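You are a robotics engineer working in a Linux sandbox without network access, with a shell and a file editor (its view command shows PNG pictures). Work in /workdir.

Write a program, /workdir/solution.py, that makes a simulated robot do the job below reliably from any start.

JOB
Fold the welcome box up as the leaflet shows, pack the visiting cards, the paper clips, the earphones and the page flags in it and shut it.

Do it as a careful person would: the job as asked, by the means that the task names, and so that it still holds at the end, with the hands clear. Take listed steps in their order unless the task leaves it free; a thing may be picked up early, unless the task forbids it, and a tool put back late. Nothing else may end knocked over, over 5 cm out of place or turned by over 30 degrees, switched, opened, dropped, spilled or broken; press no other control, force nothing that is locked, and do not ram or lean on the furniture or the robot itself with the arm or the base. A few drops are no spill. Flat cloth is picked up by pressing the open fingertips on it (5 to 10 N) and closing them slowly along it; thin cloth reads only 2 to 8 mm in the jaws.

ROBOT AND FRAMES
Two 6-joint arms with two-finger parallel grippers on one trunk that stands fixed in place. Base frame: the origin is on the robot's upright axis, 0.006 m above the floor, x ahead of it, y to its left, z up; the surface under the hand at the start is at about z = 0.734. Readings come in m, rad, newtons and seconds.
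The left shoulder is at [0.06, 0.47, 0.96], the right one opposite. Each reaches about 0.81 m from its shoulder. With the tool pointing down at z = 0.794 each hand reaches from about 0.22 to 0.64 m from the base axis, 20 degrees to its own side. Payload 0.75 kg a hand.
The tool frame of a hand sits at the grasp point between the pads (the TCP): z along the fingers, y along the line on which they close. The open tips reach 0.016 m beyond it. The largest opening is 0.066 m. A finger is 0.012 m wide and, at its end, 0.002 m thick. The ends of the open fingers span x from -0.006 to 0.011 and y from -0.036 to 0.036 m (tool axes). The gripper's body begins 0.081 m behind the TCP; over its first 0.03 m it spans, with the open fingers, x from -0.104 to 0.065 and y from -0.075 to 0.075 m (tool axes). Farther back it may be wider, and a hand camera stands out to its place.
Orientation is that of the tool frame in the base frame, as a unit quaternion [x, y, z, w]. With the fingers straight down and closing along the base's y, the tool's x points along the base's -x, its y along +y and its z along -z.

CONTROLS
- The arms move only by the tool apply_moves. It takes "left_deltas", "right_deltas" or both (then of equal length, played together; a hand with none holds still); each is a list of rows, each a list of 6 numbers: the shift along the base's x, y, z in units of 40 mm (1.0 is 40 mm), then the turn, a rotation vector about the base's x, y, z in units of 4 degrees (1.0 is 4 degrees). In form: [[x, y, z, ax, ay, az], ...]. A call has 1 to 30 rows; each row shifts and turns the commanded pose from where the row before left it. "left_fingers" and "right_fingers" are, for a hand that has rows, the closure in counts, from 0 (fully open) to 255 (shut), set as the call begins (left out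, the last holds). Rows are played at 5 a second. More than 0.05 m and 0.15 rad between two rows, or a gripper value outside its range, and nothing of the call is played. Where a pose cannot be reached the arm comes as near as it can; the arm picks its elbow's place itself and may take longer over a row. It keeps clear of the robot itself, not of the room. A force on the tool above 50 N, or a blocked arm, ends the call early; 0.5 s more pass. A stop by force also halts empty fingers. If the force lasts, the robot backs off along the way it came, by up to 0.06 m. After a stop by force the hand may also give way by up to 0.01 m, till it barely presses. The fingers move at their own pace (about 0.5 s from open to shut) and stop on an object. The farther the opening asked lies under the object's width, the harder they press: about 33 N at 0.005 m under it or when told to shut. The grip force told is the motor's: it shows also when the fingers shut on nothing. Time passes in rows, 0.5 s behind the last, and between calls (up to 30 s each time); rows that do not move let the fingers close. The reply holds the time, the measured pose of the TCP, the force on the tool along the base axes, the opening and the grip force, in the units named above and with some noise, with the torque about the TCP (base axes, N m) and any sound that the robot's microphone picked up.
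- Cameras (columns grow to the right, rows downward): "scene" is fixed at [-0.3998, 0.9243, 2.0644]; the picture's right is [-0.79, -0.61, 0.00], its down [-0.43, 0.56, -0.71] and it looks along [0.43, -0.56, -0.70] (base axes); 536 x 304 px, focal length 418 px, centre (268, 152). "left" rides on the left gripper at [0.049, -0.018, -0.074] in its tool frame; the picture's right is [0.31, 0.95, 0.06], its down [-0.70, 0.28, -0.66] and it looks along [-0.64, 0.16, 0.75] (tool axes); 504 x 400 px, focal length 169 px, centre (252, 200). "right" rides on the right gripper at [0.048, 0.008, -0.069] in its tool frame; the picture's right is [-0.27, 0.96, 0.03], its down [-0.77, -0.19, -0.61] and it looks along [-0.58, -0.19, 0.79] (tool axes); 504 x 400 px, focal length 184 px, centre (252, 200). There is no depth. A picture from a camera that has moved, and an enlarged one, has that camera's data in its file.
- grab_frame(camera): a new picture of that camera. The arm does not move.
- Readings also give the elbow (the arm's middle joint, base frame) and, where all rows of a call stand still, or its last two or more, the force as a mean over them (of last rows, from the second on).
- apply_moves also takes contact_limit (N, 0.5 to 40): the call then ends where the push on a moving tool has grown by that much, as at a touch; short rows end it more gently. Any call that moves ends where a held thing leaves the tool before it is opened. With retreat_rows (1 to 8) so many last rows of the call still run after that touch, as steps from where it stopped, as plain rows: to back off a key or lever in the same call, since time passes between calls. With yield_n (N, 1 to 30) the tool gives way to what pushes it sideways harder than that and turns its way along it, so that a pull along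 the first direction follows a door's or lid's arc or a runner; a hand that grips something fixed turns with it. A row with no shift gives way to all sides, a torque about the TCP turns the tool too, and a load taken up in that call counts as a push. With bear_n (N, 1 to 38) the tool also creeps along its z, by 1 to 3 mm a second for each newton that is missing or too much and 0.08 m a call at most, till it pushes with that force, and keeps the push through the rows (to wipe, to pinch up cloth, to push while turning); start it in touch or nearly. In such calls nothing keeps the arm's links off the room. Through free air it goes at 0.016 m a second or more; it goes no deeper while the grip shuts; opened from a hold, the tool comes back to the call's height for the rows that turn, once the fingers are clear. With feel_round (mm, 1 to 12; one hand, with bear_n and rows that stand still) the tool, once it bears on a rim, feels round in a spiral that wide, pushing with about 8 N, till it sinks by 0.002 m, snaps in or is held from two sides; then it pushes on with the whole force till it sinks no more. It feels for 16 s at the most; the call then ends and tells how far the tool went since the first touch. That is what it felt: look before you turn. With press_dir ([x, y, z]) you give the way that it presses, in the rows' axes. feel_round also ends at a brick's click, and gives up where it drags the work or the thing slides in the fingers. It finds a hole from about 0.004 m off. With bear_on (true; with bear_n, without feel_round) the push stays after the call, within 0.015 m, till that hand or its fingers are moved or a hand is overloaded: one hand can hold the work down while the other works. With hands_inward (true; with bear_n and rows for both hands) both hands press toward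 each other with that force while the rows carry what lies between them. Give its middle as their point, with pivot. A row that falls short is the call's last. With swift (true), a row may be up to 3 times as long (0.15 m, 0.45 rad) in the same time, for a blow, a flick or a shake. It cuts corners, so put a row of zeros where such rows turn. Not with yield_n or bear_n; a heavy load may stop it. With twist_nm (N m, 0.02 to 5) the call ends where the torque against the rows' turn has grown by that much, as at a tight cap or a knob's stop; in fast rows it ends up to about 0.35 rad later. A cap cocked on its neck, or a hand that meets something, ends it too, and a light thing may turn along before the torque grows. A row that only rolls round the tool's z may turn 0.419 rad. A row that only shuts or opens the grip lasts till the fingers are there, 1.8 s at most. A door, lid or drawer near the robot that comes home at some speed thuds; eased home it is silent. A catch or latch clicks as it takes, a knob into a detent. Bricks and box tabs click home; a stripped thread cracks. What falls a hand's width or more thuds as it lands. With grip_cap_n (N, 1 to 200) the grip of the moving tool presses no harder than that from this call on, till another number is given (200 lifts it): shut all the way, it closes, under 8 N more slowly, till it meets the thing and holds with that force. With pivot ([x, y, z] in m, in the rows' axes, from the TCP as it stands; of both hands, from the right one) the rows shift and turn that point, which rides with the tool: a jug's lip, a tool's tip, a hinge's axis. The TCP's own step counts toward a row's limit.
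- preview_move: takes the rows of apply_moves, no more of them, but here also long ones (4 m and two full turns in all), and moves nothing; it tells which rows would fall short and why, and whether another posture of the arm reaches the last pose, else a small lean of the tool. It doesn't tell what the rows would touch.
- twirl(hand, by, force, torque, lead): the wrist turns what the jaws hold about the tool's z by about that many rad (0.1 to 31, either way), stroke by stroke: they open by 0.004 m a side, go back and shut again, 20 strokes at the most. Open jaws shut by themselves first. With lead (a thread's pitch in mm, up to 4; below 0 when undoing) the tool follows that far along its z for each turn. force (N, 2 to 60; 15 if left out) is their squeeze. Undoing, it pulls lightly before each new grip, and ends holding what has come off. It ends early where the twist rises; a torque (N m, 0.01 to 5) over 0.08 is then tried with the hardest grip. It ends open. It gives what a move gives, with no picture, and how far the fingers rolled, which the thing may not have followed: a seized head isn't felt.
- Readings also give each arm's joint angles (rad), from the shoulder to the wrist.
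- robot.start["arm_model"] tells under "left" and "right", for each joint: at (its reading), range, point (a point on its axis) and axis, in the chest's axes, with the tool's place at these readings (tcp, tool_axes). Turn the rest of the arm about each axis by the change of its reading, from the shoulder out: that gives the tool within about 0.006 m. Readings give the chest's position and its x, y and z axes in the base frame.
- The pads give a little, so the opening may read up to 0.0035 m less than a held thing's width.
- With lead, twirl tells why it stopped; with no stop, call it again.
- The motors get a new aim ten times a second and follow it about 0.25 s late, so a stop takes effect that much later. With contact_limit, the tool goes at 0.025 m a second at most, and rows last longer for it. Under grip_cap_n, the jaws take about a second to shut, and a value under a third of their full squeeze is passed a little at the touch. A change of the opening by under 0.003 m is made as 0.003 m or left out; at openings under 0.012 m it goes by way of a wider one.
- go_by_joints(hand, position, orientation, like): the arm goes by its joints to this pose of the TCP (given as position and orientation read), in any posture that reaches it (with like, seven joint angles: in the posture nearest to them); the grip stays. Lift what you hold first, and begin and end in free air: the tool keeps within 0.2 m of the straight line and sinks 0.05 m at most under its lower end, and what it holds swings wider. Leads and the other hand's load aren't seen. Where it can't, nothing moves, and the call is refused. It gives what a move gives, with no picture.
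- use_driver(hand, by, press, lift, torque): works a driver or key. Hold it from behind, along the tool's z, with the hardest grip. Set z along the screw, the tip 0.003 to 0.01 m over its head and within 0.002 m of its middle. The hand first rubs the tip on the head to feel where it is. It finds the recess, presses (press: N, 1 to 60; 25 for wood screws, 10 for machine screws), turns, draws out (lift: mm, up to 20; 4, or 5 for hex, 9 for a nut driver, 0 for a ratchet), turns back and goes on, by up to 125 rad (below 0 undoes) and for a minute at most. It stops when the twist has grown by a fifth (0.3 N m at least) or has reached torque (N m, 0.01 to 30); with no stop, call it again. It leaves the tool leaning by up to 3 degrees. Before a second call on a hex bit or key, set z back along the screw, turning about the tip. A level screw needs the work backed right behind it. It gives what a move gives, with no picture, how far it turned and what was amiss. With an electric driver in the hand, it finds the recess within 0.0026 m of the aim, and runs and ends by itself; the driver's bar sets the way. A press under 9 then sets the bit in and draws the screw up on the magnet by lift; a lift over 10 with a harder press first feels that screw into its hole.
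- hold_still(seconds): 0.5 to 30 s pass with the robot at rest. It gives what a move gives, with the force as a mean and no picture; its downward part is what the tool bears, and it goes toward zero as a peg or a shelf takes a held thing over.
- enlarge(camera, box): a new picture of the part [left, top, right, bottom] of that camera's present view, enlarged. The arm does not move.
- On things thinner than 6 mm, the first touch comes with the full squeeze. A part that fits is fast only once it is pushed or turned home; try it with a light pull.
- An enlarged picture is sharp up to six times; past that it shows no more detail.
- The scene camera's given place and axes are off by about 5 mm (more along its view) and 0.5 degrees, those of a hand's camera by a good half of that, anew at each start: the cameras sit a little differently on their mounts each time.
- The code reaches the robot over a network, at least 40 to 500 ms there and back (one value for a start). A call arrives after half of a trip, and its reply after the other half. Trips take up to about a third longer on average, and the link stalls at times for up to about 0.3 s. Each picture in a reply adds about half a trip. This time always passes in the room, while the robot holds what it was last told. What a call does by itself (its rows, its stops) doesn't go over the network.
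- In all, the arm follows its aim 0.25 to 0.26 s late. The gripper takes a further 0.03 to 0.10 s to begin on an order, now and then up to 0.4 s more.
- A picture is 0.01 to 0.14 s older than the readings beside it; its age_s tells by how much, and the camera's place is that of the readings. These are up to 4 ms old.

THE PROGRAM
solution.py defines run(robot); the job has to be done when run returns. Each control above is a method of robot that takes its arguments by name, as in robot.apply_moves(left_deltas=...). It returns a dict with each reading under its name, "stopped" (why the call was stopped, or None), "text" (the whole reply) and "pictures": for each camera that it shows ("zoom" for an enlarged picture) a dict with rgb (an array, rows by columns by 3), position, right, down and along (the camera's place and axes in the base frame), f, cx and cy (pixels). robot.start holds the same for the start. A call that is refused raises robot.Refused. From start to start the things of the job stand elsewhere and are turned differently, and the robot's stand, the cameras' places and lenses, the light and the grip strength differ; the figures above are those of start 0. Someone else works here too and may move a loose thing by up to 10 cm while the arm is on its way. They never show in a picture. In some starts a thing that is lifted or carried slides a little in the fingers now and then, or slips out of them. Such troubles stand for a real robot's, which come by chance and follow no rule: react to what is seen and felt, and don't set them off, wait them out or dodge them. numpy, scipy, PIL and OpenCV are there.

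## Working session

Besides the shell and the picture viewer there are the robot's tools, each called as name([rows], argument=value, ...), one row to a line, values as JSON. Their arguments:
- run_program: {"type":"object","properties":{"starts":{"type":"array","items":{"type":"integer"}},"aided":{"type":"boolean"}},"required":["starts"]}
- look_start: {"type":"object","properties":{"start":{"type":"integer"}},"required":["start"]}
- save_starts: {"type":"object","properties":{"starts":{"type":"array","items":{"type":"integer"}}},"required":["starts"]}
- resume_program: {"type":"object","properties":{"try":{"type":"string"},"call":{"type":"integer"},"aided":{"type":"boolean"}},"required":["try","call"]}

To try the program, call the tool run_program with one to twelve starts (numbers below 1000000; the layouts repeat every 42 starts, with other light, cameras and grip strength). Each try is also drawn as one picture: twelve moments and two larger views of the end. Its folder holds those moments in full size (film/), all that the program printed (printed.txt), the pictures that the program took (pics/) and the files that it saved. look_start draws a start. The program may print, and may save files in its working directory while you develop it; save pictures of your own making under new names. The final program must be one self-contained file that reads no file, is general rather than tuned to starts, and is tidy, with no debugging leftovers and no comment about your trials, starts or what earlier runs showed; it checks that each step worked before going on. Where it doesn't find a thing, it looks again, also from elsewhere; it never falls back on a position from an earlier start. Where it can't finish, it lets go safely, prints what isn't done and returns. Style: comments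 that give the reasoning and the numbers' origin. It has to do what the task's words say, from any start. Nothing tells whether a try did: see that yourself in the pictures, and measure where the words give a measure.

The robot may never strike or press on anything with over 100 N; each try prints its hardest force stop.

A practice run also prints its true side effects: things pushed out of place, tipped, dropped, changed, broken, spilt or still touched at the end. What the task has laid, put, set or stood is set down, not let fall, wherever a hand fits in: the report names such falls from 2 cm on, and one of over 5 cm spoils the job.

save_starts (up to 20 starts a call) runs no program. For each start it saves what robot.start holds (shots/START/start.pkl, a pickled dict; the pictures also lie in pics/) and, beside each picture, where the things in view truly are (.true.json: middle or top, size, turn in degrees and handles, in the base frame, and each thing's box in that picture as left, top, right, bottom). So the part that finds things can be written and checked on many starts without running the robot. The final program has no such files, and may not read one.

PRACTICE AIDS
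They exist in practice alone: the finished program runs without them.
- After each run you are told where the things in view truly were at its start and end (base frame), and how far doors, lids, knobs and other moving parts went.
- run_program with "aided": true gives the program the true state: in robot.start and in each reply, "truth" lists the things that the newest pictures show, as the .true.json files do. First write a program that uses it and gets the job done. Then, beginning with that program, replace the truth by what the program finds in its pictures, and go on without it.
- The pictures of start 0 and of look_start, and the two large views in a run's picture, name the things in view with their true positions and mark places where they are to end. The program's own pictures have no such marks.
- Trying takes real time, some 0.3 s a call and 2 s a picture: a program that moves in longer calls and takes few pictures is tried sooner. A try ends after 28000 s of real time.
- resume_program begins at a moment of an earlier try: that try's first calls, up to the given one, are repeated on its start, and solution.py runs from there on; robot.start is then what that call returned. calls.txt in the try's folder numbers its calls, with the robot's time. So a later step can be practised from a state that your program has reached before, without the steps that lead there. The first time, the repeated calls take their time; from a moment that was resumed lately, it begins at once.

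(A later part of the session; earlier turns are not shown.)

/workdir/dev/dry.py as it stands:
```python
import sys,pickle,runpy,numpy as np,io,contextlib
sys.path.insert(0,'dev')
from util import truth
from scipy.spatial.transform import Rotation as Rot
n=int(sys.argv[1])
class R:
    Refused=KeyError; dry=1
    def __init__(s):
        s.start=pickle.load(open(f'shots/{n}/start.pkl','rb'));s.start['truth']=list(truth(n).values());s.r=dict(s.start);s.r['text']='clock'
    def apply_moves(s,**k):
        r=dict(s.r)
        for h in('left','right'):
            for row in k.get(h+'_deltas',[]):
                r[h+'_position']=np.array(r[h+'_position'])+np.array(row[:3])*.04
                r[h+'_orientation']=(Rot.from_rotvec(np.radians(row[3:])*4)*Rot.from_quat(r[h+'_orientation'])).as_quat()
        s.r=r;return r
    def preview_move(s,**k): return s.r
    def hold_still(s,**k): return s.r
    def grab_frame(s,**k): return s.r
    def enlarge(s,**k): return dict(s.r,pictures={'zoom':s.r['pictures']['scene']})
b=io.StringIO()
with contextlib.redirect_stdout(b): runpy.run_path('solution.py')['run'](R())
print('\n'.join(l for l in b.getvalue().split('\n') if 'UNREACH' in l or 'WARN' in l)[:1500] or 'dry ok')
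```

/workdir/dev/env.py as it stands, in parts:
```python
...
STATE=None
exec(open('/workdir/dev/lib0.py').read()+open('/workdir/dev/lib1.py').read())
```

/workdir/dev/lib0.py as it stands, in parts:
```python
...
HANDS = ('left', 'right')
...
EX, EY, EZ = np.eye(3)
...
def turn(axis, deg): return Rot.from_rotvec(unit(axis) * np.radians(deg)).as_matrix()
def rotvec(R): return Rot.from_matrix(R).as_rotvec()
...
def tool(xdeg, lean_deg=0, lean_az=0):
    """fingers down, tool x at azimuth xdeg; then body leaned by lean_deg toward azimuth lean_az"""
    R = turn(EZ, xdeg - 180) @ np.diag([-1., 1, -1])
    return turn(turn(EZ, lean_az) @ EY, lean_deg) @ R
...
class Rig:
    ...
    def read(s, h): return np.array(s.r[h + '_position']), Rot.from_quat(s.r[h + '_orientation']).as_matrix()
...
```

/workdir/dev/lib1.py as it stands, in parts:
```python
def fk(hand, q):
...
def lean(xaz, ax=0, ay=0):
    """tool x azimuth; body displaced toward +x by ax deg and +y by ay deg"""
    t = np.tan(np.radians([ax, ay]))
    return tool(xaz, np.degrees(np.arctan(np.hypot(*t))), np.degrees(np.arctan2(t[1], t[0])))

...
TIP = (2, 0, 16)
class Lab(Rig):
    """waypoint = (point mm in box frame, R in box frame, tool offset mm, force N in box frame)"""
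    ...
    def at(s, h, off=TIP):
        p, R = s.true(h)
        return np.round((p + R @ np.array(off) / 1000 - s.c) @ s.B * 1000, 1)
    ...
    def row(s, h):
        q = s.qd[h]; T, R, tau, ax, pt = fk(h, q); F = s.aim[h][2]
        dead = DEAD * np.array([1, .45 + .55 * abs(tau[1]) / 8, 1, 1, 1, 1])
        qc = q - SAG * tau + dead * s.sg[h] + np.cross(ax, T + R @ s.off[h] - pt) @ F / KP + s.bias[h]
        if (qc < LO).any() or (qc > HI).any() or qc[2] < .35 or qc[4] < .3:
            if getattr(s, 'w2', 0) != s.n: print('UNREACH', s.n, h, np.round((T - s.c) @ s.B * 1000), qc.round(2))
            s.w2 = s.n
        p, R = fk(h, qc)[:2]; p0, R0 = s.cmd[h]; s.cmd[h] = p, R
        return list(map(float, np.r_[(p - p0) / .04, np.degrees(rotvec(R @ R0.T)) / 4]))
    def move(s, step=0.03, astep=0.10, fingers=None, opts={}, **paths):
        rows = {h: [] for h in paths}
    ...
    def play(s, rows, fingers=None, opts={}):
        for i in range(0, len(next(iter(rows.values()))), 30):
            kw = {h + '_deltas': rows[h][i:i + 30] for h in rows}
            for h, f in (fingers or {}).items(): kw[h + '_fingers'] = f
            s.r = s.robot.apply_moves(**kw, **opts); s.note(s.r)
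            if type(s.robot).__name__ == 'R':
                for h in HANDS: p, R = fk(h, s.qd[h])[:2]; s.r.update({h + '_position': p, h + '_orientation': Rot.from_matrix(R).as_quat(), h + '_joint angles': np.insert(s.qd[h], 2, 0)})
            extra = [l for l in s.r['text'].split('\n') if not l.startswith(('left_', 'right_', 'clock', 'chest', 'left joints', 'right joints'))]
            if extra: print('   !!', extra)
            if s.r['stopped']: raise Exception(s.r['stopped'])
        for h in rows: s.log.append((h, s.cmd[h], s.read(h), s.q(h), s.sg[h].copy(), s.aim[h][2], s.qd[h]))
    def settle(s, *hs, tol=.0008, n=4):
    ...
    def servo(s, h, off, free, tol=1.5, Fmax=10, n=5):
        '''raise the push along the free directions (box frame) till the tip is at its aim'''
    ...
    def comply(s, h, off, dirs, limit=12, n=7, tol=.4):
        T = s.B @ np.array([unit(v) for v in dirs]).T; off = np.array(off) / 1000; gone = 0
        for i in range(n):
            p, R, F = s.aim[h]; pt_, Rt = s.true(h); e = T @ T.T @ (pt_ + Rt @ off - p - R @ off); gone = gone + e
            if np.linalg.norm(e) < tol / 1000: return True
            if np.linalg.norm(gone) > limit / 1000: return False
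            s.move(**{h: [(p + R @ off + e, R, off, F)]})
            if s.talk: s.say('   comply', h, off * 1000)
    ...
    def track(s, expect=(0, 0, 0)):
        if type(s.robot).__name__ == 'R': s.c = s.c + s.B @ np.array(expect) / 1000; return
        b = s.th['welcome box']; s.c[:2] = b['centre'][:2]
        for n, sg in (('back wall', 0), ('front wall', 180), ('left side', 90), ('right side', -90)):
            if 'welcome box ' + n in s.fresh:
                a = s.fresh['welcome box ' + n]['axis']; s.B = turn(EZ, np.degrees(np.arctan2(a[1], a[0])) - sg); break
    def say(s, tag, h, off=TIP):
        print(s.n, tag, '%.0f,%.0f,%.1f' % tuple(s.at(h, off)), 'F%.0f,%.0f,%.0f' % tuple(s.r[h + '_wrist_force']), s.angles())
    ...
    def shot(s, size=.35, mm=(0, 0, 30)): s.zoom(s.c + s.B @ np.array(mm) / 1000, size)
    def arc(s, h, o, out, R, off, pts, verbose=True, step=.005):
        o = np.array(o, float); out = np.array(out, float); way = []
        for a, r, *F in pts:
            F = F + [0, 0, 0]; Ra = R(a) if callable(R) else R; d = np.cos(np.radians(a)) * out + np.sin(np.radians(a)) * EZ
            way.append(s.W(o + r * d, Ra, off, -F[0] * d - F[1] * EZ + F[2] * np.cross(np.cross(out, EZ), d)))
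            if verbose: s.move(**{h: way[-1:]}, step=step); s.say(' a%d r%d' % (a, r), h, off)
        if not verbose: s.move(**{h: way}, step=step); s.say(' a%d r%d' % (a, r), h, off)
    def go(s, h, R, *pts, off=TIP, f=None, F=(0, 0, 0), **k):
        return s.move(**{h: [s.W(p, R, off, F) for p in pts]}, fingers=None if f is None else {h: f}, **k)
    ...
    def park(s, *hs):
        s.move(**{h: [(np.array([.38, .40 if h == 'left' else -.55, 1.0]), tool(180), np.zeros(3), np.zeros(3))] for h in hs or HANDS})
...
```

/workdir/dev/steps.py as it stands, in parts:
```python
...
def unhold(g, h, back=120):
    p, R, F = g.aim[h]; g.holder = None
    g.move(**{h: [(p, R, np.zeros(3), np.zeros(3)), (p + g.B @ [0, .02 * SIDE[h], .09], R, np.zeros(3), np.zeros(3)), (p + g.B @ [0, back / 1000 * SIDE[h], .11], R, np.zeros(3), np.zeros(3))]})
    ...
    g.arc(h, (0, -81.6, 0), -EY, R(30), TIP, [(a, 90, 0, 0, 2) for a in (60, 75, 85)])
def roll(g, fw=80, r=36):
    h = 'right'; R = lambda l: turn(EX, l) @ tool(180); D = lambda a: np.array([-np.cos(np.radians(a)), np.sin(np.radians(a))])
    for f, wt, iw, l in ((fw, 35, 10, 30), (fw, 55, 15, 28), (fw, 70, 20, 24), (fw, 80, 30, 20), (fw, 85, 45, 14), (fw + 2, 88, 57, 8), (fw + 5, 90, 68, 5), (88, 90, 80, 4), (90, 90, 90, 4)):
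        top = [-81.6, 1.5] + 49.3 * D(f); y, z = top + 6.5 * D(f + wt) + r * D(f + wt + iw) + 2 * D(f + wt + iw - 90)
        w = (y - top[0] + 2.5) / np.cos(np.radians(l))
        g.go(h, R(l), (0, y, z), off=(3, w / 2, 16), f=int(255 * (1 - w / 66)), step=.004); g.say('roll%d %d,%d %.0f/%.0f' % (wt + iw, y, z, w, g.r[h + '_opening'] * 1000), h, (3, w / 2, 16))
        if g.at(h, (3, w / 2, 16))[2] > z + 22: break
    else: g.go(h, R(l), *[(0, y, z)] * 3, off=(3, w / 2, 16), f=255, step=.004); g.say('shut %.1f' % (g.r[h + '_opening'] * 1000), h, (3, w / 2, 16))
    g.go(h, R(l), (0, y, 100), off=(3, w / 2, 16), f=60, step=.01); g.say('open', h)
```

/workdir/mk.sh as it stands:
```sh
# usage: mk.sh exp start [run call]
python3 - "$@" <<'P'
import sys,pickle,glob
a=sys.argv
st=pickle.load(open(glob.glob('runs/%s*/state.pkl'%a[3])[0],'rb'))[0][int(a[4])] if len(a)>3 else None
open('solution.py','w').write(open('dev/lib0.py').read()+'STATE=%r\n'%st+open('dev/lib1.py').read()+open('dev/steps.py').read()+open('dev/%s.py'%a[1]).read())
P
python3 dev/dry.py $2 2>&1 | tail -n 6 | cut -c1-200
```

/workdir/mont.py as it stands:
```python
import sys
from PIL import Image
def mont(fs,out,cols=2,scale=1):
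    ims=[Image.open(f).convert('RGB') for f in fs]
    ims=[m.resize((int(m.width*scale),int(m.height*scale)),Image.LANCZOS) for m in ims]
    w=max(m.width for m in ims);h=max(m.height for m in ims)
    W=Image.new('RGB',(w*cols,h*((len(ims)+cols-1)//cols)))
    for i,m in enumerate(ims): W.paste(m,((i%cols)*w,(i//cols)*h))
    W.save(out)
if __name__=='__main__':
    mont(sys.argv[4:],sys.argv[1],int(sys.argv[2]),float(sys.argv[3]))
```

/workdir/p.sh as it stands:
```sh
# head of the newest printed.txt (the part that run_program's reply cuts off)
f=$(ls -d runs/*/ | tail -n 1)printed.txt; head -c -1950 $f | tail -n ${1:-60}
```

run_program(starts=[16], aided=true)

```text
start 16: the program ran to its end; ended at 222 s after 99 calls; force stops 0; side effects: welcome is still touched; picture: runs/022_start16/film.png
truly, at the start (base frame, m): welcome box middle [0.366, -0.017, 0.749], turned -2.0 degrees; visiting cards middle [0.567, 0.383, 0.758], turned -18.0 degrees; welcome box inside top [0.366, -0.015, 0.751], turned -2.0 degrees; paper clips middle [0.58, -0.365, 0.757], turned 79.0 degrees; earphones middle [0.421, -0.372, 0.759], turned 132.0 degrees; page flags middle [0.61, 0.256, 0.756], turned 101.0 degrees; welcome box back wall middle [0.371, 0.089, 0.749], turned to -0.0 degrees (shut 90.0, open 0.0); welcome box left back ear middle [0.26, 0.093, 0.749], turned to 0.0 degrees (shut 90.0, open 0.0); welcome box lid middle [0.375, 0.19, 0.749], turned to 0.0 degrees (shut 90.0, open 0.0); welcome box left lid wing middle [0.274, 0.197, 0.749], turned to 0.0 degrees (shut 90.0, open 0.0); welcome box left side middle [0.255, -0.013, 0.749], turned to 0.0 degrees (shut 90.0, open 0.0); welcome box right back ear middle [0.482, 0.084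, 0.749], turned to 0.0 degrees (shut 90.0, open 0.0); welcome box right lid wing middle [0.476, 0.189, 0.749], turned to 0.0 degrees (shut 90.0, open 0.0); welcome box lid flap middle [0.379, 0.286, 0.749], turned to 0.0 degrees (shut 90.0, open 0.0); welcome box inner wall middle [0.36, -0.179, 0.749], turned to 0.0 degrees (shut 90.0, open 0.0); welcome box wall top middle [0.361, -0.151, 0.749], turned to -0.0 degrees (shut 90.0, open 0.0)
truly, at the end (base frame, m): welcome box middle [0.395, 0.007, 0.749], turned 2.0 degrees; visiting cards middle [0.567, 0.383, 0.758], turned -18.0 degrees; welcome box inside top [0.395, 0.009, 0.751], turned 2.0 degrees; paper clips middle [0.58, -0.365, 0.757], turned 79.0 degrees; earphones middle [0.421, -0.372, 0.759], turned 132.0 degrees; page flags middle [0.61, 0.256, 0.756], turned 101.0 degrees; welcome box back wall middle [0.391, 0.113, 0.749], turned to 0.0 degrees (shut 90.0, open 0.0); welcome box right back ear middle [0.456, 0.097, 0.777], turned to 70.9 degrees (shut 90.0, open 0.0); welcome box left back ear middle [0.327, 0.092, 0.777], turned to 71.8 degrees (shut 90.0, open 0.0); welcome box right side middle [0.485, 0.01, 0.774], turned to 81.1 degrees (shut 90.0, open 0.0); welcome box left side middle [0.305, 0.004, 0.774], turned to 81.1 degrees (shut 90.0, open 0.0); welcome box front wall middle [0.398, -0.091, 0.768], turned to 48.9 degrees (shut 90.0, open 0.0); welcome box right front ear middle [0.46, -0.074, 0.778], turned to 79.5 degrees (shut 90.0, open 0.0); welcome box left front ear middle [0.336, -0.079, 0.778], turned to 79.5 degrees (shut 90.0, open 0.0); welcome box wall top middle [0.399, -0.107, 0.79], turned to 30.3 degrees (shut 90.0, open 0.0); welcome box inner wall middle [0.399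, -0.11, 0.817], turned to 5.1 degrees (shut 90.0, open 0.0)
truly, parts that move: welcome box back wall turns from 90 (shut) to 0 (open) degrees: -0 at the start, -0 to -0 on the way, 0 at the end; welcome box left back ear turns from 90 (shut) to 0 (open) degrees: 0 at the start, -6.2 to 125.5 on the way, 71.8 at the end; welcome box lid turns from 90 (shut) to 0 (open) degrees: 0 at the start, 0 to 0 on the way, 0 at the end; welcome box left lid wing turns from 90 (shut) to 0 (open) degrees: 0 at the start, 0 to 0 on the way, 0 at the end; welcome box left side turns from 90 (shut) to 0 (open) degrees: 0 at the start, 0 to 137.5 on the way, 81.1 at the end; welcome box right back ear turns from 90 (shut) to 0 (open) degrees: 0 at the start, -5.3 to 124.1 on the way, 70.9 at the end; welcome box right lid wing turns from 90 (shut) to 0 (open) degrees: 0 at the start, 0 to 0 on the way, 0 at the end; welcome box lid flap turns from 90 (shut) to 0 (open) degrees: 0 at the start, 0 to 0 on the way, 0 at the end
5 hold 2,-50,0.9 F-2,-5,13  box[1 1 1] y-2 t0
7 hold 6,-46,4.7 F-4,-1,28  box[1 1 1] y-1 t0
[0.397  0.006  0.7478]
11  a-1 r54 141,55,-0.3 F-10,7,7  box[0 0 1] y-1 t0
12  a0 r53 135,56,-0.3 F16,-5,-3 
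15  a32 r49 124,63,24.1 F17,-3,-4 RS30 box[-3  2  1] y1 t0
16  a3 r57 142,54,1.3 F-11,5,3 RS10
17  a45 r39 111,54,30.5 F14,-7,-5 RS52 box[-3  3  1] y2 t0
18  a120 r39 61,52,36.1 F9,-6,-1 RS121
19  a134 r39 60,52,34.9 F13,-8,-0 RS130 RF-12 box[0 0 1] y2 t0
22 over 55,53,31.7 F14,-7,1 RS136 RF-29 RB-4 box[-1  0  1] y2 t0
 wait 15 RS137 RF-28 RB-5
24  a80 r57 93,56,54.1 F-7,5,1 RS82 RF-14 RB-1
25 side 98,55,89.0 F-1,0,-4 
30  a-1 r54 -140,54,-1.1 F1,-0,3  box[0 0 1] y2 t0
31  a0 r53 -139,54,-1.1 F-9,4,5  box[0 0 1] y3 t0
34  a32 r49 -130,55,22.9 F-10,2,-5 LS29
36  a3 r57 -143,55,0.8 F2,-1,3 LS11 box[0 0 1] y2 t0
37  a45 r39 -123,56,23.9 F-10,5,-4 LS41
38  a120 r39 -68,53,33.2 F-6,6,3 LS121 RB-1
39  a134 r39 -61,53,28.4 F-9,9,10 LS133 LF-14
41 over -59,52,27.2 F-8,2,10 LS136 LF-26 LB-2
 wait 15 LS138 LF-30 LB-6
43  a80 r57 -96,54,54.5 F5,-6,-2 LS82 LF-14 LB-1
44 side -101,55,88.2 F1,-1,-4 
46 ear -78,118,14.5 F-4,3,2 
47 ear -46,56,20.1 F-5,6,1 LS79 LB125 RB-1 box[1 0 1] y2 t0
 wait 4 LB126
49 ear -48,93,88.4 F0,1,-4 LS76 LB72
51 ear 76,118,17.0 F8,-5,-4  box[0 0 1] y2 t0
52 ear 45,56,21.1 F-6,6,3 RS78 LB72 RB124
 wait 4 
54 ear 47,93,88.8 F-1,-0,-4 RS76 RB71
59 hold 1,30,1.8 F-2,5,25  box[ 0 -1  1] y2 t0
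61 ear -78,-116,14.9 F-5,-5,2 LF-2 box[0 0 1] y2 t0
62 ear -43,-57,20.5 F-4,-6,2 LS79 LF123
 wait 4 
64 ear -47,-93,87.9 F1,-0,-4 LS76 LF70
66 ear 79,-119,16.7 F7,4,-4 RF-3
67 ear 48,-56,20.7 F-6,-6,2 RS74 RF126
 wait 4 
69 ear 48,-92,88.8 F0,0,-4 RF72
73  a-1 r107 -2,-190,-2.6 F-1,-1,10 
74  a0 r106 -1,-185,-2.7 F-8,-14,10 
76  a28 r102 -0,-163,47.1 F-1,-7,-1 FW8 WT33 IW15 box[ 1 -1  1] y2 t0
82  a3 r110 -1,-191,1.5 F1,2,3 WT12 IW-1
88  a45 r90 -0,-146,63.0 F-1,-4,-2 FW24 WT38 IW12
89  a60 r90 0,-126,77.2 F-1,-2,-5 FW40 WT37 IW10
90  a75 r90 0,-104,86.1 F-4,-6,1 LS73 LF77 RF77 FW57 WT35 IW9
91  a85 r90 1,-88,89.0 F-4,-6,2 LF82 RF82 FW68 WT34
92 roll45 -68,86 28/28 0,-65,88.5 F-6,-5,4 LF87 RF87 FW82
93 roll70 -55,74 42/42 2,-50,80.4 F-6,-4,6 LS74 RS75 LF96 RF95 FW86 WT42 IW12
94 roll90 -49,61 47/48 2,-43,68.9 F-3,-4,7 LS78 RS78 LF100 RF100 WT58 IW14
95 roll110 -48,47 47/48 1,-36,65.7 F-5,-3,14 LS80 RS80 LF109 RF109 FW93 IW11
96 roll130 -51,35 42/43 2,-39,59.9 F-9,-9,22 LS81 RS81 LF110 RF110 WT56 IW19
97 open 1,-72,93.0 F1,1,-5 LF84 RF84 FW64 WT32 IW5
```

```bash
cd /workdir && sh p.sh 47
```

```text
5 hold 2,-50,0.9 F-2,-5,13  box[1 1 1] y-2 t0
7 hold 6,-46,4.7 F-4,-1,28  box[1 1 1] y-1 t0
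[0.397  0.006  0.7478]
11  a-1 r54 141,55,-0.3 F-10,7,7  box[0 0 1] y-1 t0
12  a0 r53 135,56,-0.3 F16,-5,-3 
15  a32 r49 124,63,24.1 F17,-3,-4 RS30 box[-3  2  1] y1 t0
16  a3 r57 142,54,1.3 F-11,5,3 RS10
17  a45 r39 111,54,30.5 F14,-7,-5 RS52 box[-3  3  1] y2 t0
18  a120 r39 61,52,36.1 F9,-6,-1 RS121
19  a134 r39 60,52,34.9 F13,-8,-0 RS130 RF-12 box[0 0 1] y2 t0
22 over 55,53,31.7 F14,-7,1 RS136 RF-29 RB-4 box[-1  0  1] y2 t0
 wait 15 RS137 RF
```

```bash
cd /workdir && cat >> dev/steps.py <<'E'
def pin_ears(g, ln=60, s=45):
    h = 'left'; R = lean(90, 0, ln); o = (8 + .32 * s, 0, 16 - s)
    g.go(h, R, (0, 92, 110), (0, 92, 66), off=o, f=0); g.settle(h)
    for y, z, w, F in ((92, 54, 66, 2), (88, 50, 58, 4), (83, 46, 50, 6), (78, 43, 42, 8), (76, 42, 38, 16)):
        g.go(h, R, (0, y, z), off=o, f=int(255 * (1 - w / 66)), F=(0, 0, -F), step=.003); g.say('pin', h, o)
    g.holder = h; g.track()
E
cat > dev/e1.py <<'E'
def run(robot):
    g = Lab(robot, 16); h = 'right'; R = turn(EX, 30) @ tool(180)
    g.arc(h, (0, -81.6, 0), -EY, R, TIP, [(a, 90) for a in (70, 55, 40, 30)], verbose=False, step=.01)
    unhold(g, 'left', 40); pin_ears(g)
    g.arc(h, (0, -81.6, 0), -EY, R, TIP, [(a, 90, 0, 0, 1) for a in (45, 60, 75, 85)])
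    roll(g, 86); g.park('right'); g.shot(.25)
E
sh mk.sh e1 16 022 91
```

```text
dry ok
```

resume_program(try="022_start16", call=91, aided=true)

```text
start 16: the program ran to its end; ended at 243 s after 21 calls; force stops 0; side effects: welcome right back ear is still touched; welcome left back ear is still touched; picture: runs/023_start16/film.png
truly, at the start (base frame, m): welcome box middle [0.366, -0.017, 0.749], turned -2.0 degrees; visiting cards middle [0.567, 0.383, 0.758], turned -18.0 degrees; welcome box inside top [0.366, -0.015, 0.751], turned -2.0 degrees; paper clips middle [0.58, -0.365, 0.757], turned 79.0 degrees; earphones middle [0.421, -0.372, 0.759], turned 132.0 degrees; page flags middle [0.61, 0.256, 0.756], turned 101.0 degrees; welcome box back wall middle [0.371, 0.089, 0.749], turned to -0.0 degrees (shut 90.0, open 0.0); welcome box left back ear middle [0.26, 0.093, 0.749], turned to 0.0 degrees (shut 90.0, open 0.0); welcome box lid middle [0.375, 0.19, 0.749], turned to 0.0 degrees (shut 90.0, open 0.0); welcome box left lid wing middle [0.274, 0.197, 0.749], turned to 0.0 degrees (shut 90.0, open 0.0); welcome box left side middle [0.255, -0.013, 0.749], turned to 0.0 degrees (shut 90.0, open 0.0); welcome box right back ear middle [0.482, 0.084, 0.749], turned to 0.0 degrees (shut 90.0, open 0.0); welcome box right lid wing middle [0.476, 0.189, 0.749], turned to 0.0 degrees (shut 90.0, open 0.0); welcome box lid flap middle [0.379, 0.286, 0.749], turned to 0.0 degrees (shut 90.0, open 0.0); welcome box inner wall middle [0.36, -0.179, 0.749], turned to 0.0 degrees (shut 90.0, open 0.0); welcome box wall top middle [0.361, -0.151, 0.749], turned to -0.0 degrees (shut 90.0, open 0.0)
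truly, at the end (base frame, m): welcome box middle [0.397, 0.005, 0.749], turned 2.0 degrees; visiting cards middle [0.567, 0.383, 0.758], turned -18.0 degrees; welcome box inside top [0.397, 0.007, 0.751], turned 2.0 degrees; paper clips middle [0.58, -0.365, 0.757], turned 79.0 degrees; earphones middle [0.421, -0.372, 0.759], turned 132.0 degrees; page flags middle [0.61, 0.256, 0.756], turned 101.0 degrees; welcome box right back ear middle [0.456, 0.09, 0.777], turned to 80.2 degrees (shut 90.0, open 0.0); welcome box back wall middle [0.393, 0.112, 0.749], turned to 0.1 degrees (shut 90.0, open 0.0); welcome box left back ear middle [0.332, 0.085, 0.777], turned to 82.3 degrees (shut 90.0, open 0.0); welcome box right side middle [0.486, 0.009, 0.774], turned to 83.0 degrees (shut 90.0, open 0.0); welcome box left side middle [0.308, 0.002, 0.774], turned to 83.4 degrees (shut 90.0, open 0.0); welcome box right front ear middle [0.46, -0.075, 0.777], turned to 81.5 degrees (shut 90.0, open 0.0); welcome box left front ear middle [0.339, -0.079, 0.777], turned to 81.8 degrees (shut 90.0, open 0.0); welcome box front wall middle [0.4, -0.092, 0.768], turned to 50.3 degrees (shut 90.0, open 0.0); welcome box wall top middle [0.401, -0.108, 0.79], turned to 31.9 degrees (shut 90.0, open 0.0); welcome box inner wall middle [0.401, -0.111, 0.818], turned to 1.0 degrees (shut 90.0, open 0.0)
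truly, parts that move: welcome box back wall turns from 90 (shut) to 0 (open) degrees: -0 at the start, -0 to 0.5 on the way, 0.1 at the end; welcome box left back ear turns from 90 (shut) to 0 (open) degrees: 0 at the start, -6.2 to 125.5 on the way, 82.3 at the end; welcome box lid turns from 90 (shut) to 0 (open) degrees: 0 at the start, 0 to 0 on the way, 0 at the end; welcome box left lid wing turns from 90 (shut) to 0 (open) degrees: 0 at the start, 0 to 0 on the way, 0 at the end; welcome box left side turns from 90 (shut) to 0 (open) degrees: 0 at the start, 0 to 137.5 on the way, 83.4 at the end; welcome box right back ear turns from 90 (shut) to 0 (open) degrees: 0 at the start, -5.3 to 124.1 on the way, 80.2 at the end; welcome box right lid wing turns from 90 (shut) to 0 (open) degrees: 0 at the start, 0 to 0 on the way, 0 at the end; welcome box lid flap turns from 90 (shut) to 0 (open) degrees: 0 at the start, 0 to 0 on the way, 0 at the end
92  a30 r90 -2,-158,42.9 F-0,1,2 LS73 RS74 LF70 RF72 LB72 RB71 FW31 WT18 IW1 box[ 1 -1  1] y2 t0
96 pin -0,94,49.8 F-5,3,4 
97 pin 3,90,46.4 F-4,4,7 LS75 LB73 RB72
98 pin 3,86,44.3 F-5,6,11 LS77 RS76 LB75 RB73 IW2
99 pin 4,81,42.4 F-7,7,15 LS80 RS79 LB80 RB78 box[ 2 -2  1] y2 t0
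100 pin 4,79,39.9 F-8,8,23 LS82 RS82 LF73 RF73 LB82 RB80
101  a45 r90 -0,-144,63.2 F0,-1,-5 LS83 LF78 RF78 FW41 WT19 box[0 0 1] y2 t0
102  a60 r90 -0,-125,77.2 F0,-1,-5 LF82 RF82 FW53 WT21 box[0 0 2] y2 t0
103  a75 r90 0,-106,84.4 F-5,-6,0 LF85 RF84 FW64 WT24 IW3
104  a85 r90 0,-90,87.1 F-5,-6,0 LF86 RF86 FW73 WT25 IW4 BW0
105 roll45 -59,84 32/32 1,-57,86.6 F-5,-5,4 RS83 LF89 RF89 FW88 WT33 IW8 box[0 0 1] y2 t0
106 roll70 -47,71 45/46 1,-43,76.1 F-4,-4,5 LF95 RF95 FW91 WT44 IW12 box[ 0 -1  1] y2 t0
107 roll90 -43,57 48/49 2,-38,68.5 F-8,-9,13 LF98 RF98 WT54 IW13
108 roll110 -43,44 47/46 2,-37,64.9 F-12,-13,23 LF111 RF109 FW92 WT57 IW12 box[ 1 -1  1] y2 t0
109 roll130 -48,32 40/42 2,-40,58.8 F-16,-18,29 LF118 RF115 FW93 WT64 box[1 0 1] y2 t0
110 open 1,-67,93.5 F1,-1,-4 LS84 LF86 RF86 FW68 WT35 IW1
```

```bash
cd /workdir && python3 mont.py pics/m.png 2 1.6 $(ls runs/023_start16/pics/*zoom.png | tail -n 1) $(ls runs/023_start16/film/*.png | tail -n 1); ls runs/023_start16/film | tail -n 4
```

```text
08_164s.png
09_194s.png
10_217s.png
11_243s.png
```

View /workdir/pics/m.png

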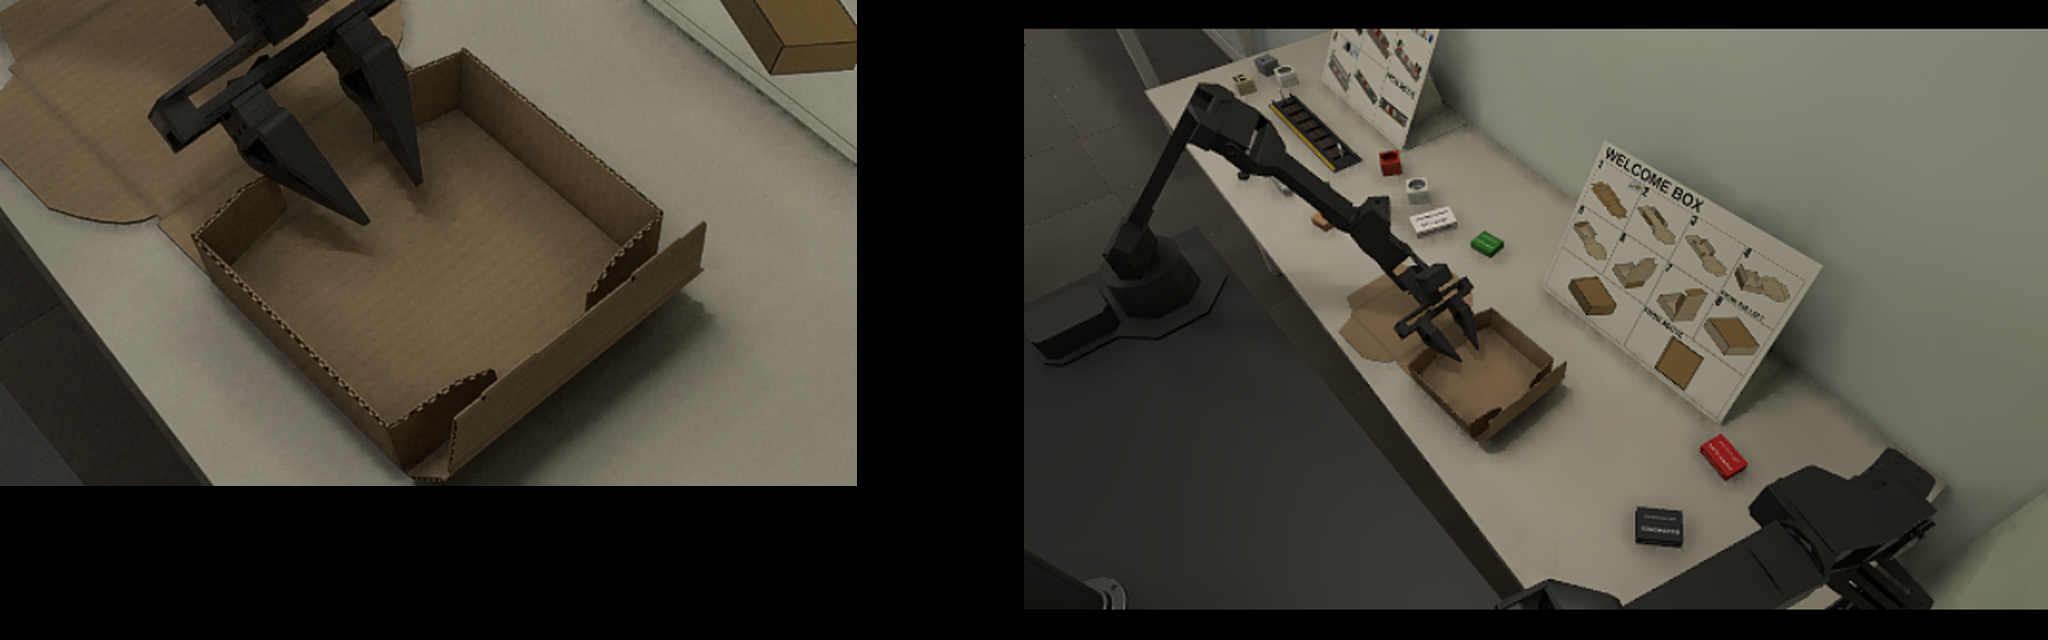

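```bash
cd /workdir && python3 - <<'E'
s=open('/workdir/dev/steps.py').read()
a=s.index("def roll")
s=s[:a]+"""def pin_ears(g, ln=60, s=45):
    h = 'left'; R = lean(90, 0, ln); o = (8 + .32 * s, 0, 16 - s)
    g.go(h, R, (0, 84, 110), (0, 84, 66), off=o, f=0); g.settle(h)
    g.go(h, R, (0, 84, 48), off=o, F=(0, -2, -8), step=.003); g.comply(h, o, [EZ]); g.say('pin', h, o)
    for i, w in enumerate(range(60, 20, -6)):
        z = g.at(h, o)[2]
        g.go(h, R, (0, 81 - 3 * i, z - 2), off=o, f=int(255 * (1 - w / 66)), F=(0, -2, -8), step=.003); g.say('pin %.0f' % (g.r['left_opening'] * 1000), h, o)
        if g.fresh.get('welcome box left side', {'now': 0})['now'] > 90: break
    g.holder = h; g.track()
def roll(g, fw=80, r=36):
    h = 'right'; R = lambda l: turn(EX, l) @ tool(180); D = lambda a: np.array([-np.cos(np.radians(a)), np.sin(np.radians(a))]); f0 = 3
    for f, wt, iw, l in ((fw, 35, 10, 30), (fw, 55, 15, 28), (fw, 75, 15, 24), (fw, 90, 20, 20), (fw, 92, 38, 14), (fw, 92, 53, 8), (fw, 92, 66, 5), (88, 92, 78, 4), (90, 90, 90, 4)):
        top = [-81.6, 1.5] + 49.3 * D(f); y, z = top + 6.5 * D(f + wt) + r * D(f + wt + iw) + 2 * D(f + wt + iw - 90)
        w = (y - top[0] + 2.5) / np.cos(np.radians(l)); o = (3, w / 2, 16); t = np.r_[0, D(f + wt + iw + 90)]
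        g.go(h, R(l), (0, y, z), off=o, f=int(255 * (1 - w / 66)), step=.004, F=t * f0 * [1, t[1] > 0, 1]); g.servo(h, o, [EX, EY, EZ], tol=2.5, Fmax=10)
        g.say('roll%d %d,%d %.0f/%.0f' % (wt + iw, y, z, w, g.r[h + '_opening'] * 1000), h, o)
        if g.at(h, o)[2] > z + 15: break
    else: g.go(h, R(l), *[(0, y, z)] * 3, off=o, f=255, step=.004); g.say('shut %.1f' % (g.r[h + '_opening'] * 1000), h, o)
    g.go(h, R(l), (0, y, z + 1), (0, y, z + 2), (0, y, z + 3), (0, y, 100), off=o, f=60, step=.01); g.say('open', h)
"""
open('/workdir/dev/steps.py','w').write(s)
E
sh mk.sh e1 16 022 91
```

```text
WARN 111 hands 61 table 9 platform 130 [array([ 0., 27., 39.]), array([  3., -72.,  40.])]
WARN 112 hands 63 table 9 platform 130 [array([ 0., 27., 39.]), array([  3., -74.,  36.])]
WARN 113 hands 63 table 9 platform 130 [array([ 0., 27., 39.]), array([  3., -78.,  31.])]
WARN 114 hands 64 table 9 platform 130 [array([ 0., 27., 39.]), array([  3., -80.,  30.])]
WARN 115 hands 64 table 9 platform 130 [array([ 0., 27., 39.]), array([  3., -80.,  30.])]
WARN 116 hands 55
```

resume_program(try="022_start16", call=91, aided=true)

```text
start 16: the program crashed; ended at 253 s after 35 calls; force stops 0; side effects: welcome front is still touched; welcome inner is still touched; welcome right back ear is still touched; welcome left back ear is still touched; picture: runs/024_start16/film.png
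truly, at the start (base frame, m): welcome box middle [0.366, -0.017, 0.749], turned -2.0 degrees; visiting cards middle [0.567, 0.383, 0.758], turned -18.0 degrees; welcome box inside top [0.366, -0.015, 0.751], turned -2.0 degrees; paper clips middle [0.58, -0.365, 0.757], turned 79.0 degrees; earphones middle [0.421, -0.372, 0.759], turned 132.0 degrees; page flags middle [0.61, 0.256, 0.756], turned 101.0 degrees; welcome box back wall middle [0.371, 0.089, 0.749], turned to -0.0 degrees (shut 90.0, open 0.0); welcome box left back ear middle [0.26, 0.093, 0.749], turned to 0.0 degrees (shut 90.0, open 0.0); welcome box lid middle [0.375, 0.19, 0.749], turned to 0.0 degrees (shut 90.0, open 0.0); welcome box left lid wing middle [0.274, 0.197, 0.749], turned to 0.0 degrees (shut 90.0, open 0.0); welcome box left side middle [0.255, -0.013, 0.749], turned to 0.0 degrees (shut 90.0, open 0.0); welcome box right back ear middle [0.482, 0.084, 0.749], turned to 0.0 degrees (shut 90.0, open 0.0); welcome box right lid wing middle [0.476, 0.189, 0.749], turned to 0.0 degrees (shut 90.0, open 0.0); welcome box lid flap middle [0.379, 0.286, 0.749], turned to 0.0 degrees (shut 90.0, open 0.0); welcome box inner wall middle [0.36, -0.179, 0.749], turned to 0.0 degrees (shut 90.0, open 0.0); welcome box wall top middle [0.361, -0.151, 0.749], turned to -0.0 degrees (shut 90.0, open 0.0)
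truly, at the end (base frame, m): welcome box middle [0.396, 0.006, 0.749], turned 2.0 degrees; visiting cards middle [0.567, 0.383, 0.758], turned -18.0 degrees; welcome box inside top [0.396, 0.008, 0.751], turned 2.0 degrees; paper clips middle [0.58, -0.365, 0.757], turned 79.0 degrees; earphones middle [0.421, -0.372, 0.759], turned 132.0 degrees; page flags middle [0.61, 0.256, 0.756], turned 101.0 degrees; welcome box wall top middle [0.398, -0.073, 0.798], turned to 97.7 degrees (shut 90.0, open 0.0); welcome box inner wall middle [0.398, -0.056, 0.777], turned to 49.6 degrees (shut 90.0, open 0.0); welcome box front wall middle [0.399, -0.076, 0.774], turned to 88.5 degrees (shut 90.0, open 0.0); welcome box left front ear middle [0.342, -0.074, 0.773], turned to 89.6 degrees (shut 90.0, open 0.0); welcome box left back ear middle [0.334, 0.076, 0.773], turned to 102.9 degrees (shut 90.0, open 0.0); welcome box right back ear middle [0.452, 0.082, 0.773], turned to 99.7 degrees (shut 90.0, open 0.0); welcome box back wall middle [0.392, 0.113, 0.749], turned to 0.1 degrees (shut 90.0, open 0.0); welcome box right side middle [0.482, 0.009, 0.774], turned to 91.6 degrees (shut 90.0, open 0.0); welcome box left side middle [0.31, 0.004, 0.774], turned to 91.5 degrees (shut 90.0, open 0.0); welcome box lid middle [0.389, 0.214, 0.749], turned to -0.1 degrees (shut 90.0, open 0.0)
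truly, parts that move: welcome box back wall turns from 90 (shut) to 0 (open) degrees: -0 at the start, -0 to 0.7 on the way, 0.1 at the end; welcome box left back ear turns from 90 (shut) to 0 (open) degrees: 0 at the start, 0 to 103.5 on the way, 102.9 at the end; welcome box lid turns from 90 (shut) to 0 (open) degrees: 0 at the start, -0.1 to 0 on the way, -0.1 at the end; welcome box left lid wing turns from 90 (shut) to 0 (open) degrees: 0 at the start, 0 to 0 on the way, 0 at the end; welcome box left side turns from 90 (shut) to 0 (open) degrees: 0 at the start, 0 to 92 on the way, 91.5 at the end; welcome box right back ear turns from 90 (shut) to 0 (open) degrees: 0 at the start, 0 to 100.9 on the way, 99.7 at the end; welcome box right lid wing turns from 90 (shut) to 0 (open) degrees: 0 at the start, 0 to 0 on the way, 0 at the end; welcome box lid flap turns from 90 (shut) to 0 (open) degrees: 0 at the start, 0 to 0 on the way, 0 at the end
.8 F-7,8,14 LS78 RS75 LB78 RB77
99 pin 52 2,78,44.3 F-6,8,14 LS80 RS78 LB82 RB80
100 pin 47 1,74,43.1 F-4,6,15 LS82 RS81 LF72 LB87 RB85 IW2
101 pin 41 1,70,41.1 F-4,5,14 LS84 RS84 LF76 LB91 RB90
102 pin 35 1,68,39.0 F-4,5,12 LS86 RS86 LF79 LB95 RB92 FW30
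103 pin 29 1,65,36.5 F-4,4,12 LS89 RS88 LF83 LB98 RB96
104 pin 23 1,62,34.1 F-4,4,12 LS91 RS90 LF86 LB100 RB97
105  a45 r90 -0,-144,63.6 F0,-1,-5 LS92 RS91 LF88 LB101 RB98 FW42 box[0 0 1] y2 t0
106  a60 r90 -0,-127,76.4 F-0,-1,-5 RB99 FW52 WT21 BW0 box[0 0 2] y2 t0
107  a75 r90 0,-106,84.6 F-5,-6,2 LF89 LB102 FW64 WT23 IW3 BW1 box[0 0 2] y2 t1
108  a85 r90 0,-90,87.1 F-5,-6,1 FW73 WT25 IW4
112 roll45 -59,84 32/32 -1,-59,84.9 F-1,-1,4 LF90 LB103 RB101 FW89 WT30 IW7 box[0 0 1] y2 t0
117 roll70 -47,71 45/46 -1,-50,69.8 F-2,-1,3 RS92 LB102 RB100 FW83 WT58 IW11 box[1 0 1] y2 t0
118 roll90 -43,57 49/49 -1,-42,55.8 F-4,-5,5 LB103 FW86 WT76 IW10
119 roll110 -43,43 47/49 -1,-42,42.0 F-4,-4,4 WT90 IW15
123 roll130 -48,31 40/41 -1,-46,30.2 F-3,-0,4 FW87 WT91 IW34 box[1 1 1] y2 t0
125 roll145 -54,24 34/34 -0,-52,23.6 F-4,-3,4 FW88 WT96 IW42 box[1 0 1] y2 t0
   !! ['stopped in row 2 (right hand): the held thing left the tool; the commanded pose is now the measured one']
Traceback (most recent call last):
  File "solution.py", line 329, in run
    roll(g, 86); g.park('right'); g.shot(.25)
    ~~~~^^^^^^^
  File "solution.py", line 319, in roll
    g.go(h, R(l), (0, y, z), off=o, f=int(255 * (1 - w / 66)), step=.004, F=t * f0 * [1, t[1] > 0, 1]); g.servo(h, o, [EX, EY, EZ], tol=2.5, Fmax=10)
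    ~~~~^^^^^^^^^^^^^^^^^^^^^^^^^^^^^^^^^^^^^^^^^^^^^^^^^^^^^^^^^^^^^^^^^^^^^^^^^^^^^^^^^^^^^^^^^^^^^^
  File "solution.py", line 243, in go
    return s.move(**{h: [s.W(p, R, off, F) for p in pts]}, fingers=None if f is None else {h: f}, **k)
           ~~~~~~^^^^^^^^^^^^^^^^^^^^^^^^^^^^^^^^^^^^^^^^^^^^^^^^^^^^^^^^^^^^^^^^^^^^^^^^^^^^^^^^^^^^^
  File "solution.py", line 165, in move
    return s.play(rows, fingers, opts)
           ~~~~~~^^^^^^^^^^^^^^^^^^^^^
  File "solution.py", line 183, in play
    if s.r['stopped']: raise Exception(s.r['stopped'])
                       ^^^^^^^^^^^^^^^^^^^^^^^^^^^^^^^
Exception: stopped in row 2 (right hand): the held thing left the tool; the commanded pose is now the measured one
```

```bash
cd /workdir
python3 - <<'E'
s=open('/workdir/dev/lib1.py').read()
s=s.replace("""        p, R = fk(h, qc)[:2]; p0, R0 = s.cmd[h]; s.cmd[h] = p, R
        return list(map(float, np.r_[(p - p0) / .04, np.degrees(rotvec(R @ R0.T)) / 4]))
""","""        return fk(h, qc)[:2]
    def delta(s, h, pose):
        p, R = pose; p0, R0 = s.cmd[h]; s.cmd[h] = pose
        return list(map(float, np.r_[(p - p0) / .04, np.degrees(rotvec(R @ R0.T)) / 4]))
""")
s=s.replace("kw = {h + '_deltas': rows[h][i:i + 30] for h in rows}","kw = {h + '_deltas': [s.delta(h, p) for p in rows[h][i:i + 30]] for h in rows}")
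s=s.replace("""            if s.r['stopped']: raise Exception(s.r['stopped'])
""","""            if s.r['stopped']:
                if 'left the tool' not in s.r['stopped']: raise Exception(s.r['stopped'])
                print('F', s.r['left_wrist_force'], [np.round((s.read(h)[0] - s.cmd[h][0]) * 1000, 1) for h in HANDS])
                for h in rows: s.cmd[h] = s.read(h)
                k = int(s.r['stopped'].split('row ')[1].split()[0]) - 1
                s.play({h: v[i + k:] for h, v in rows.items()}, fingers, opts)
                print('F', s.r['left_wrist_force'], [np.round((s.read(h)[0] - s.cmd[h][0]) * 1000, 1) for h in HANDS]); return
""")
open('/workdir/dev/lib1.py','w').write(s)
E
sh mk.sh e1 16 022 91 | head -n 1
```

```text
WARN 111 hands 61 table 9 platform 130 [array([ 0., 27., 39.]), array([  3., -72.,  40.])]
```

resume_program(try="022_start16", call=91, aided=true)

```text
start 16: the program ran to its end; ended at 282 s after 60 calls; force stops 0; side effects: welcome right back ear is still touched; welcome left back ear is still touched; picture: runs/025_start16/film.png
truly, at the start (base frame, m): welcome box middle [0.366, -0.017, 0.749], turned -2.0 degrees; visiting cards middle [0.567, 0.383, 0.758], turned -18.0 degrees; welcome box inside top [0.366, -0.015, 0.751], turned -2.0 degrees; paper clips middle [0.58, -0.365, 0.757], turned 79.0 degrees; earphones middle [0.421, -0.372, 0.759], turned 132.0 degrees; page flags middle [0.61, 0.256, 0.756], turned 101.0 degrees; welcome box back wall middle [0.371, 0.089, 0.749], turned to -0.0 degrees (shut 90.0, open 0.0); welcome box left back ear middle [0.26, 0.093, 0.749], turned to 0.0 degrees (shut 90.0, open 0.0); welcome box lid middle [0.375, 0.19, 0.749], turned to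 0.0 degrees (shut 90.0, open 0.0); welcome box left lid wing middle [0.274, 0.197, 0.749], turned to 0.0 degrees (shut 90.0, open 0.0); welcome box left side middle [0.255, -0.013, 0.749], turned to 0.0 degrees (shut 90.0, open 0.0); welcome box right back ear middle [0.482, 0.084, 0.749], turned to 0.0 degrees (shut 90.0, open 0.0); welcome box right lid wing middle [0.476, 0.189, 0.749], turned to 0.0 degrees (shut 90.0, open 0.0); welcome box lid flap middle [0.379, 0.286, 0.749], turned to 0.0 degrees (shut 90.0, open 0.0); welcome box inner wall middle [0.36, -0.179, 0.749], turned to 0.0 degrees (shut 90.0, open 0.0); welcome box wall top middle [0.361, -0.151, 0.749], turned to -0.0 degrees (shut 90.0, open 0.0)
truly, at the end (base frame, m): welcome box middle [0.398, 0.006, 0.749], turned 3.0 degrees; visiting cards middle [0.567, 0.383, 0.758], turned -18.0 degrees; welcome box inside top [0.398, 0.007, 0.751], turned 3.0 degrees; paper clips middle [0.58, -0.365, 0.757], turned 79.0 degrees; earphones middle [0.421, -0.372, 0.759], turned 132.0 degrees; page flags middle [0.61, 0.256, 0.756], turned 101.0 degrees; welcome box left back ear middle [0.336, 0.077, 0.773], turned to 98.8 degrees (shut 90.0, open 0.0); welcome box right back ear middle [0.452, 0.084, 0.773], turned to 95.2 degrees (shut 90.0, open 0.0); welcome box back wall middle [0.392, 0.112, 0.749], turned to 0.0 degrees (shut 90.0, open 0.0); welcome box left side middle [0.312, 0.001, 0.774], turned to 91.6 degrees (shut 90.0, open 0.0); welcome box right side middle [0.484, 0.01, 0.774], turned to 91.6 degrees (shut 90.0, open 0.0); welcome box inner wall middle [0.402, -0.085, 0.807], turned to 39.5 degrees (shut 90.0, open 0.0); welcome box left front ear middle [0.345, -0.076, 0.773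], turned to 88.5 degrees (shut 90.0, open 0.0); welcome box front wall middle [0.403, -0.091, 0.768], turned to 50.7 degrees (shut 90.0, open 0.0); welcome box wall top middle [0.403, -0.106, 0.791], turned to 56.2 degrees (shut 90.0, open 0.0); welcome box lid middle [0.387, 0.213, 0.749], turned to -0.0 degrees (shut 90.0, open 0.0)
truly, parts that move: welcome box back wall turns from 90 (shut) to 0 (open) degrees: -0 at the start, -0 to 0.7 on the way, 0 at the end; welcome box left back ear turns from 90 (shut) to 0 (open) degrees: 0 at the start, 0 to 102.7 on the way, 98.8 at the end; welcome box lid turns from 90 (shut) to 0 (open) degrees: 0 at the start, -0.1 to 0 on the way, -0 at the end; welcome box left lid wing turns from 90 (shut) to 0 (open) degrees: 0 at the start, 0 to 0 on the way, 0 at the end; welcome box left side turns from 90 (shut) to 0 (open) degrees: 0 at the start, 0 to 92 on the way, 91.6 at the end; welcome box right back ear turns from 90 (shut) to 0 (open) degrees: 0 at the start, 0 to 98.8 on the way, 95.2 at the end; welcome box right lid wing turns from 90 (shut) to 0 (open) degrees: 0 at the start, 0 to 0 on the way, 0 at the end; welcome box lid flap turns from 90 (shut) to 0 (open) degrees: 0 at the start, 0 to 0 on the way, 0 at the end
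92  a30 r90 -2,-158,42.9 F-0,1,2 LS73 RS74 LF70 LB72 RB71 FW31 WT18 IW1 box[ 1 -1  1] y2 t0
100 pin 2,85,46.6 F-6,8,14 LS76 RS72 LB73 RB72
101 pin 59 3,80,45.9 F-6,7,16 LS79 RS74 LB78 RB76 IW2
102 pin 52 2,78,44.4 F-7,7,13 LS80 RS78 LB82 RB79 IW1
103 pin 47 2,75,42.8 F-5,6,14 LS82 RS81 LF72 LB86 RB82 IW2 box[ 1 -2  1] y2 t0
104 pin 41 1,72,41.0 F-5,6,13 LS84 RS84 LF76 LB89 RB86 FW30 WT19
105 pin 36 2,68,39.2 F-4,4,12 LS86 RS86 LF79 LB94 RB92
106 pin 29 1,64,36.9 F-4,4,11 LS88 RS88 LF82 LB97 RB94
107 pin 23 1,62,34.0 F-3,3,12 LS91 RS90 LF86 LB99 RB96
108  a45 r90 -1,-144,63.2 F0,-1,-4 LF88 LB100 RB98 FW42 box[0 0 1] y2 t0
109  a60 r90 -1,-125,77.1 F-0,-0,-4 LB101 FW52 WT21 BW0 box[1 0 2] y2 t1
110  a75 r90 -0,-106,84.3 F-6,-6,-0 LF89 FW63 WT23 IW3 BW1
111  a85 r90 -0,-90,87.0 F-6,-7,1 FW73 WT24 IW4 box[1 1 2] y2 t1
115 roll45 -59,84 32/32 -1,-58,84.4 F-2,-2,2 LS92 RS91 LF90 LB102 FW90 WT30 IW7 box[1 1 1] y2 t0
119 roll70 -47,71 45/46 -1,-46,71.7 F1,3,5 RS92 RB99 FW88 WT50 IW11
122 roll90 -43,57 49/49 -1,-42,55.4 F2,1,2 RB98 FW86 WT76
123 roll110 -43,43 47/49 -1,-44,41.6 F-4,-5,5 LB103 RB99 FW84 WT91 IW17
127 roll130 -48,31 40/41 -0,-46,31.6 F-2,-2,6 LB102 RB98 FW85 WT86 IW38
   !! ['stopped in row 2 (right hand): the held thing left the tool; the commanded pose is now the measured one']
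F [0.3, -0.8, 2.3] [array([ 0.5, -2.6,  3.7]), array([-2.9, -1.1, -2.7])]
F [-1.1, 0.8, 5.2] [array([ 0.1, -1.6,  3.6]), array([-2.7, -0.5, -0.5])]
132 roll145 -54,24 34/34 1,-51,28.3 F-4,-2,5 LB101 RB97 FW86 WT85 IW48 box[2 0 1] y2 t0
   !! ['stopped in row 2 (right hand): the held thing left the tool; the commanded pose is now the measured one']
F [1.5, -0.4, 0.8] [array([ 0.1, -1.4,  3.7]), array([-1.7, -1. , -0.3])]
F [-0.7, 0.1, 4.0] [array([ 0.2, -1.4,  3.8]), array([-1. , -1. ,  1.4])]
137 roll158 -60,19 27/26 2,-57,25.7 F1,1,6 FW88 WT92 IW52 box[3 1 1] y3 t0
142 roll170 -67,15 18/18 4,-63,24.1 F-3,-4,6 LB102 RB98 FW89 WT97 IW62 box[3 2 1] y3 t0
147 roll180 -73,14 11/16 3,-69,23.8 F3,4,0 LB100 RB96 WT92 IW69 box[3 0 1] y3 t0
148 shut 16.0 3,-70,25.8 F4,4,-3 WT90 IW71 BW1 box[3 0 2] y3 t1
149 open 5,-74,111.5 F0,1,-4 LF88 LB99 RB95 FW51 WT56 IW40 box[3 0 1] y3 t0
```

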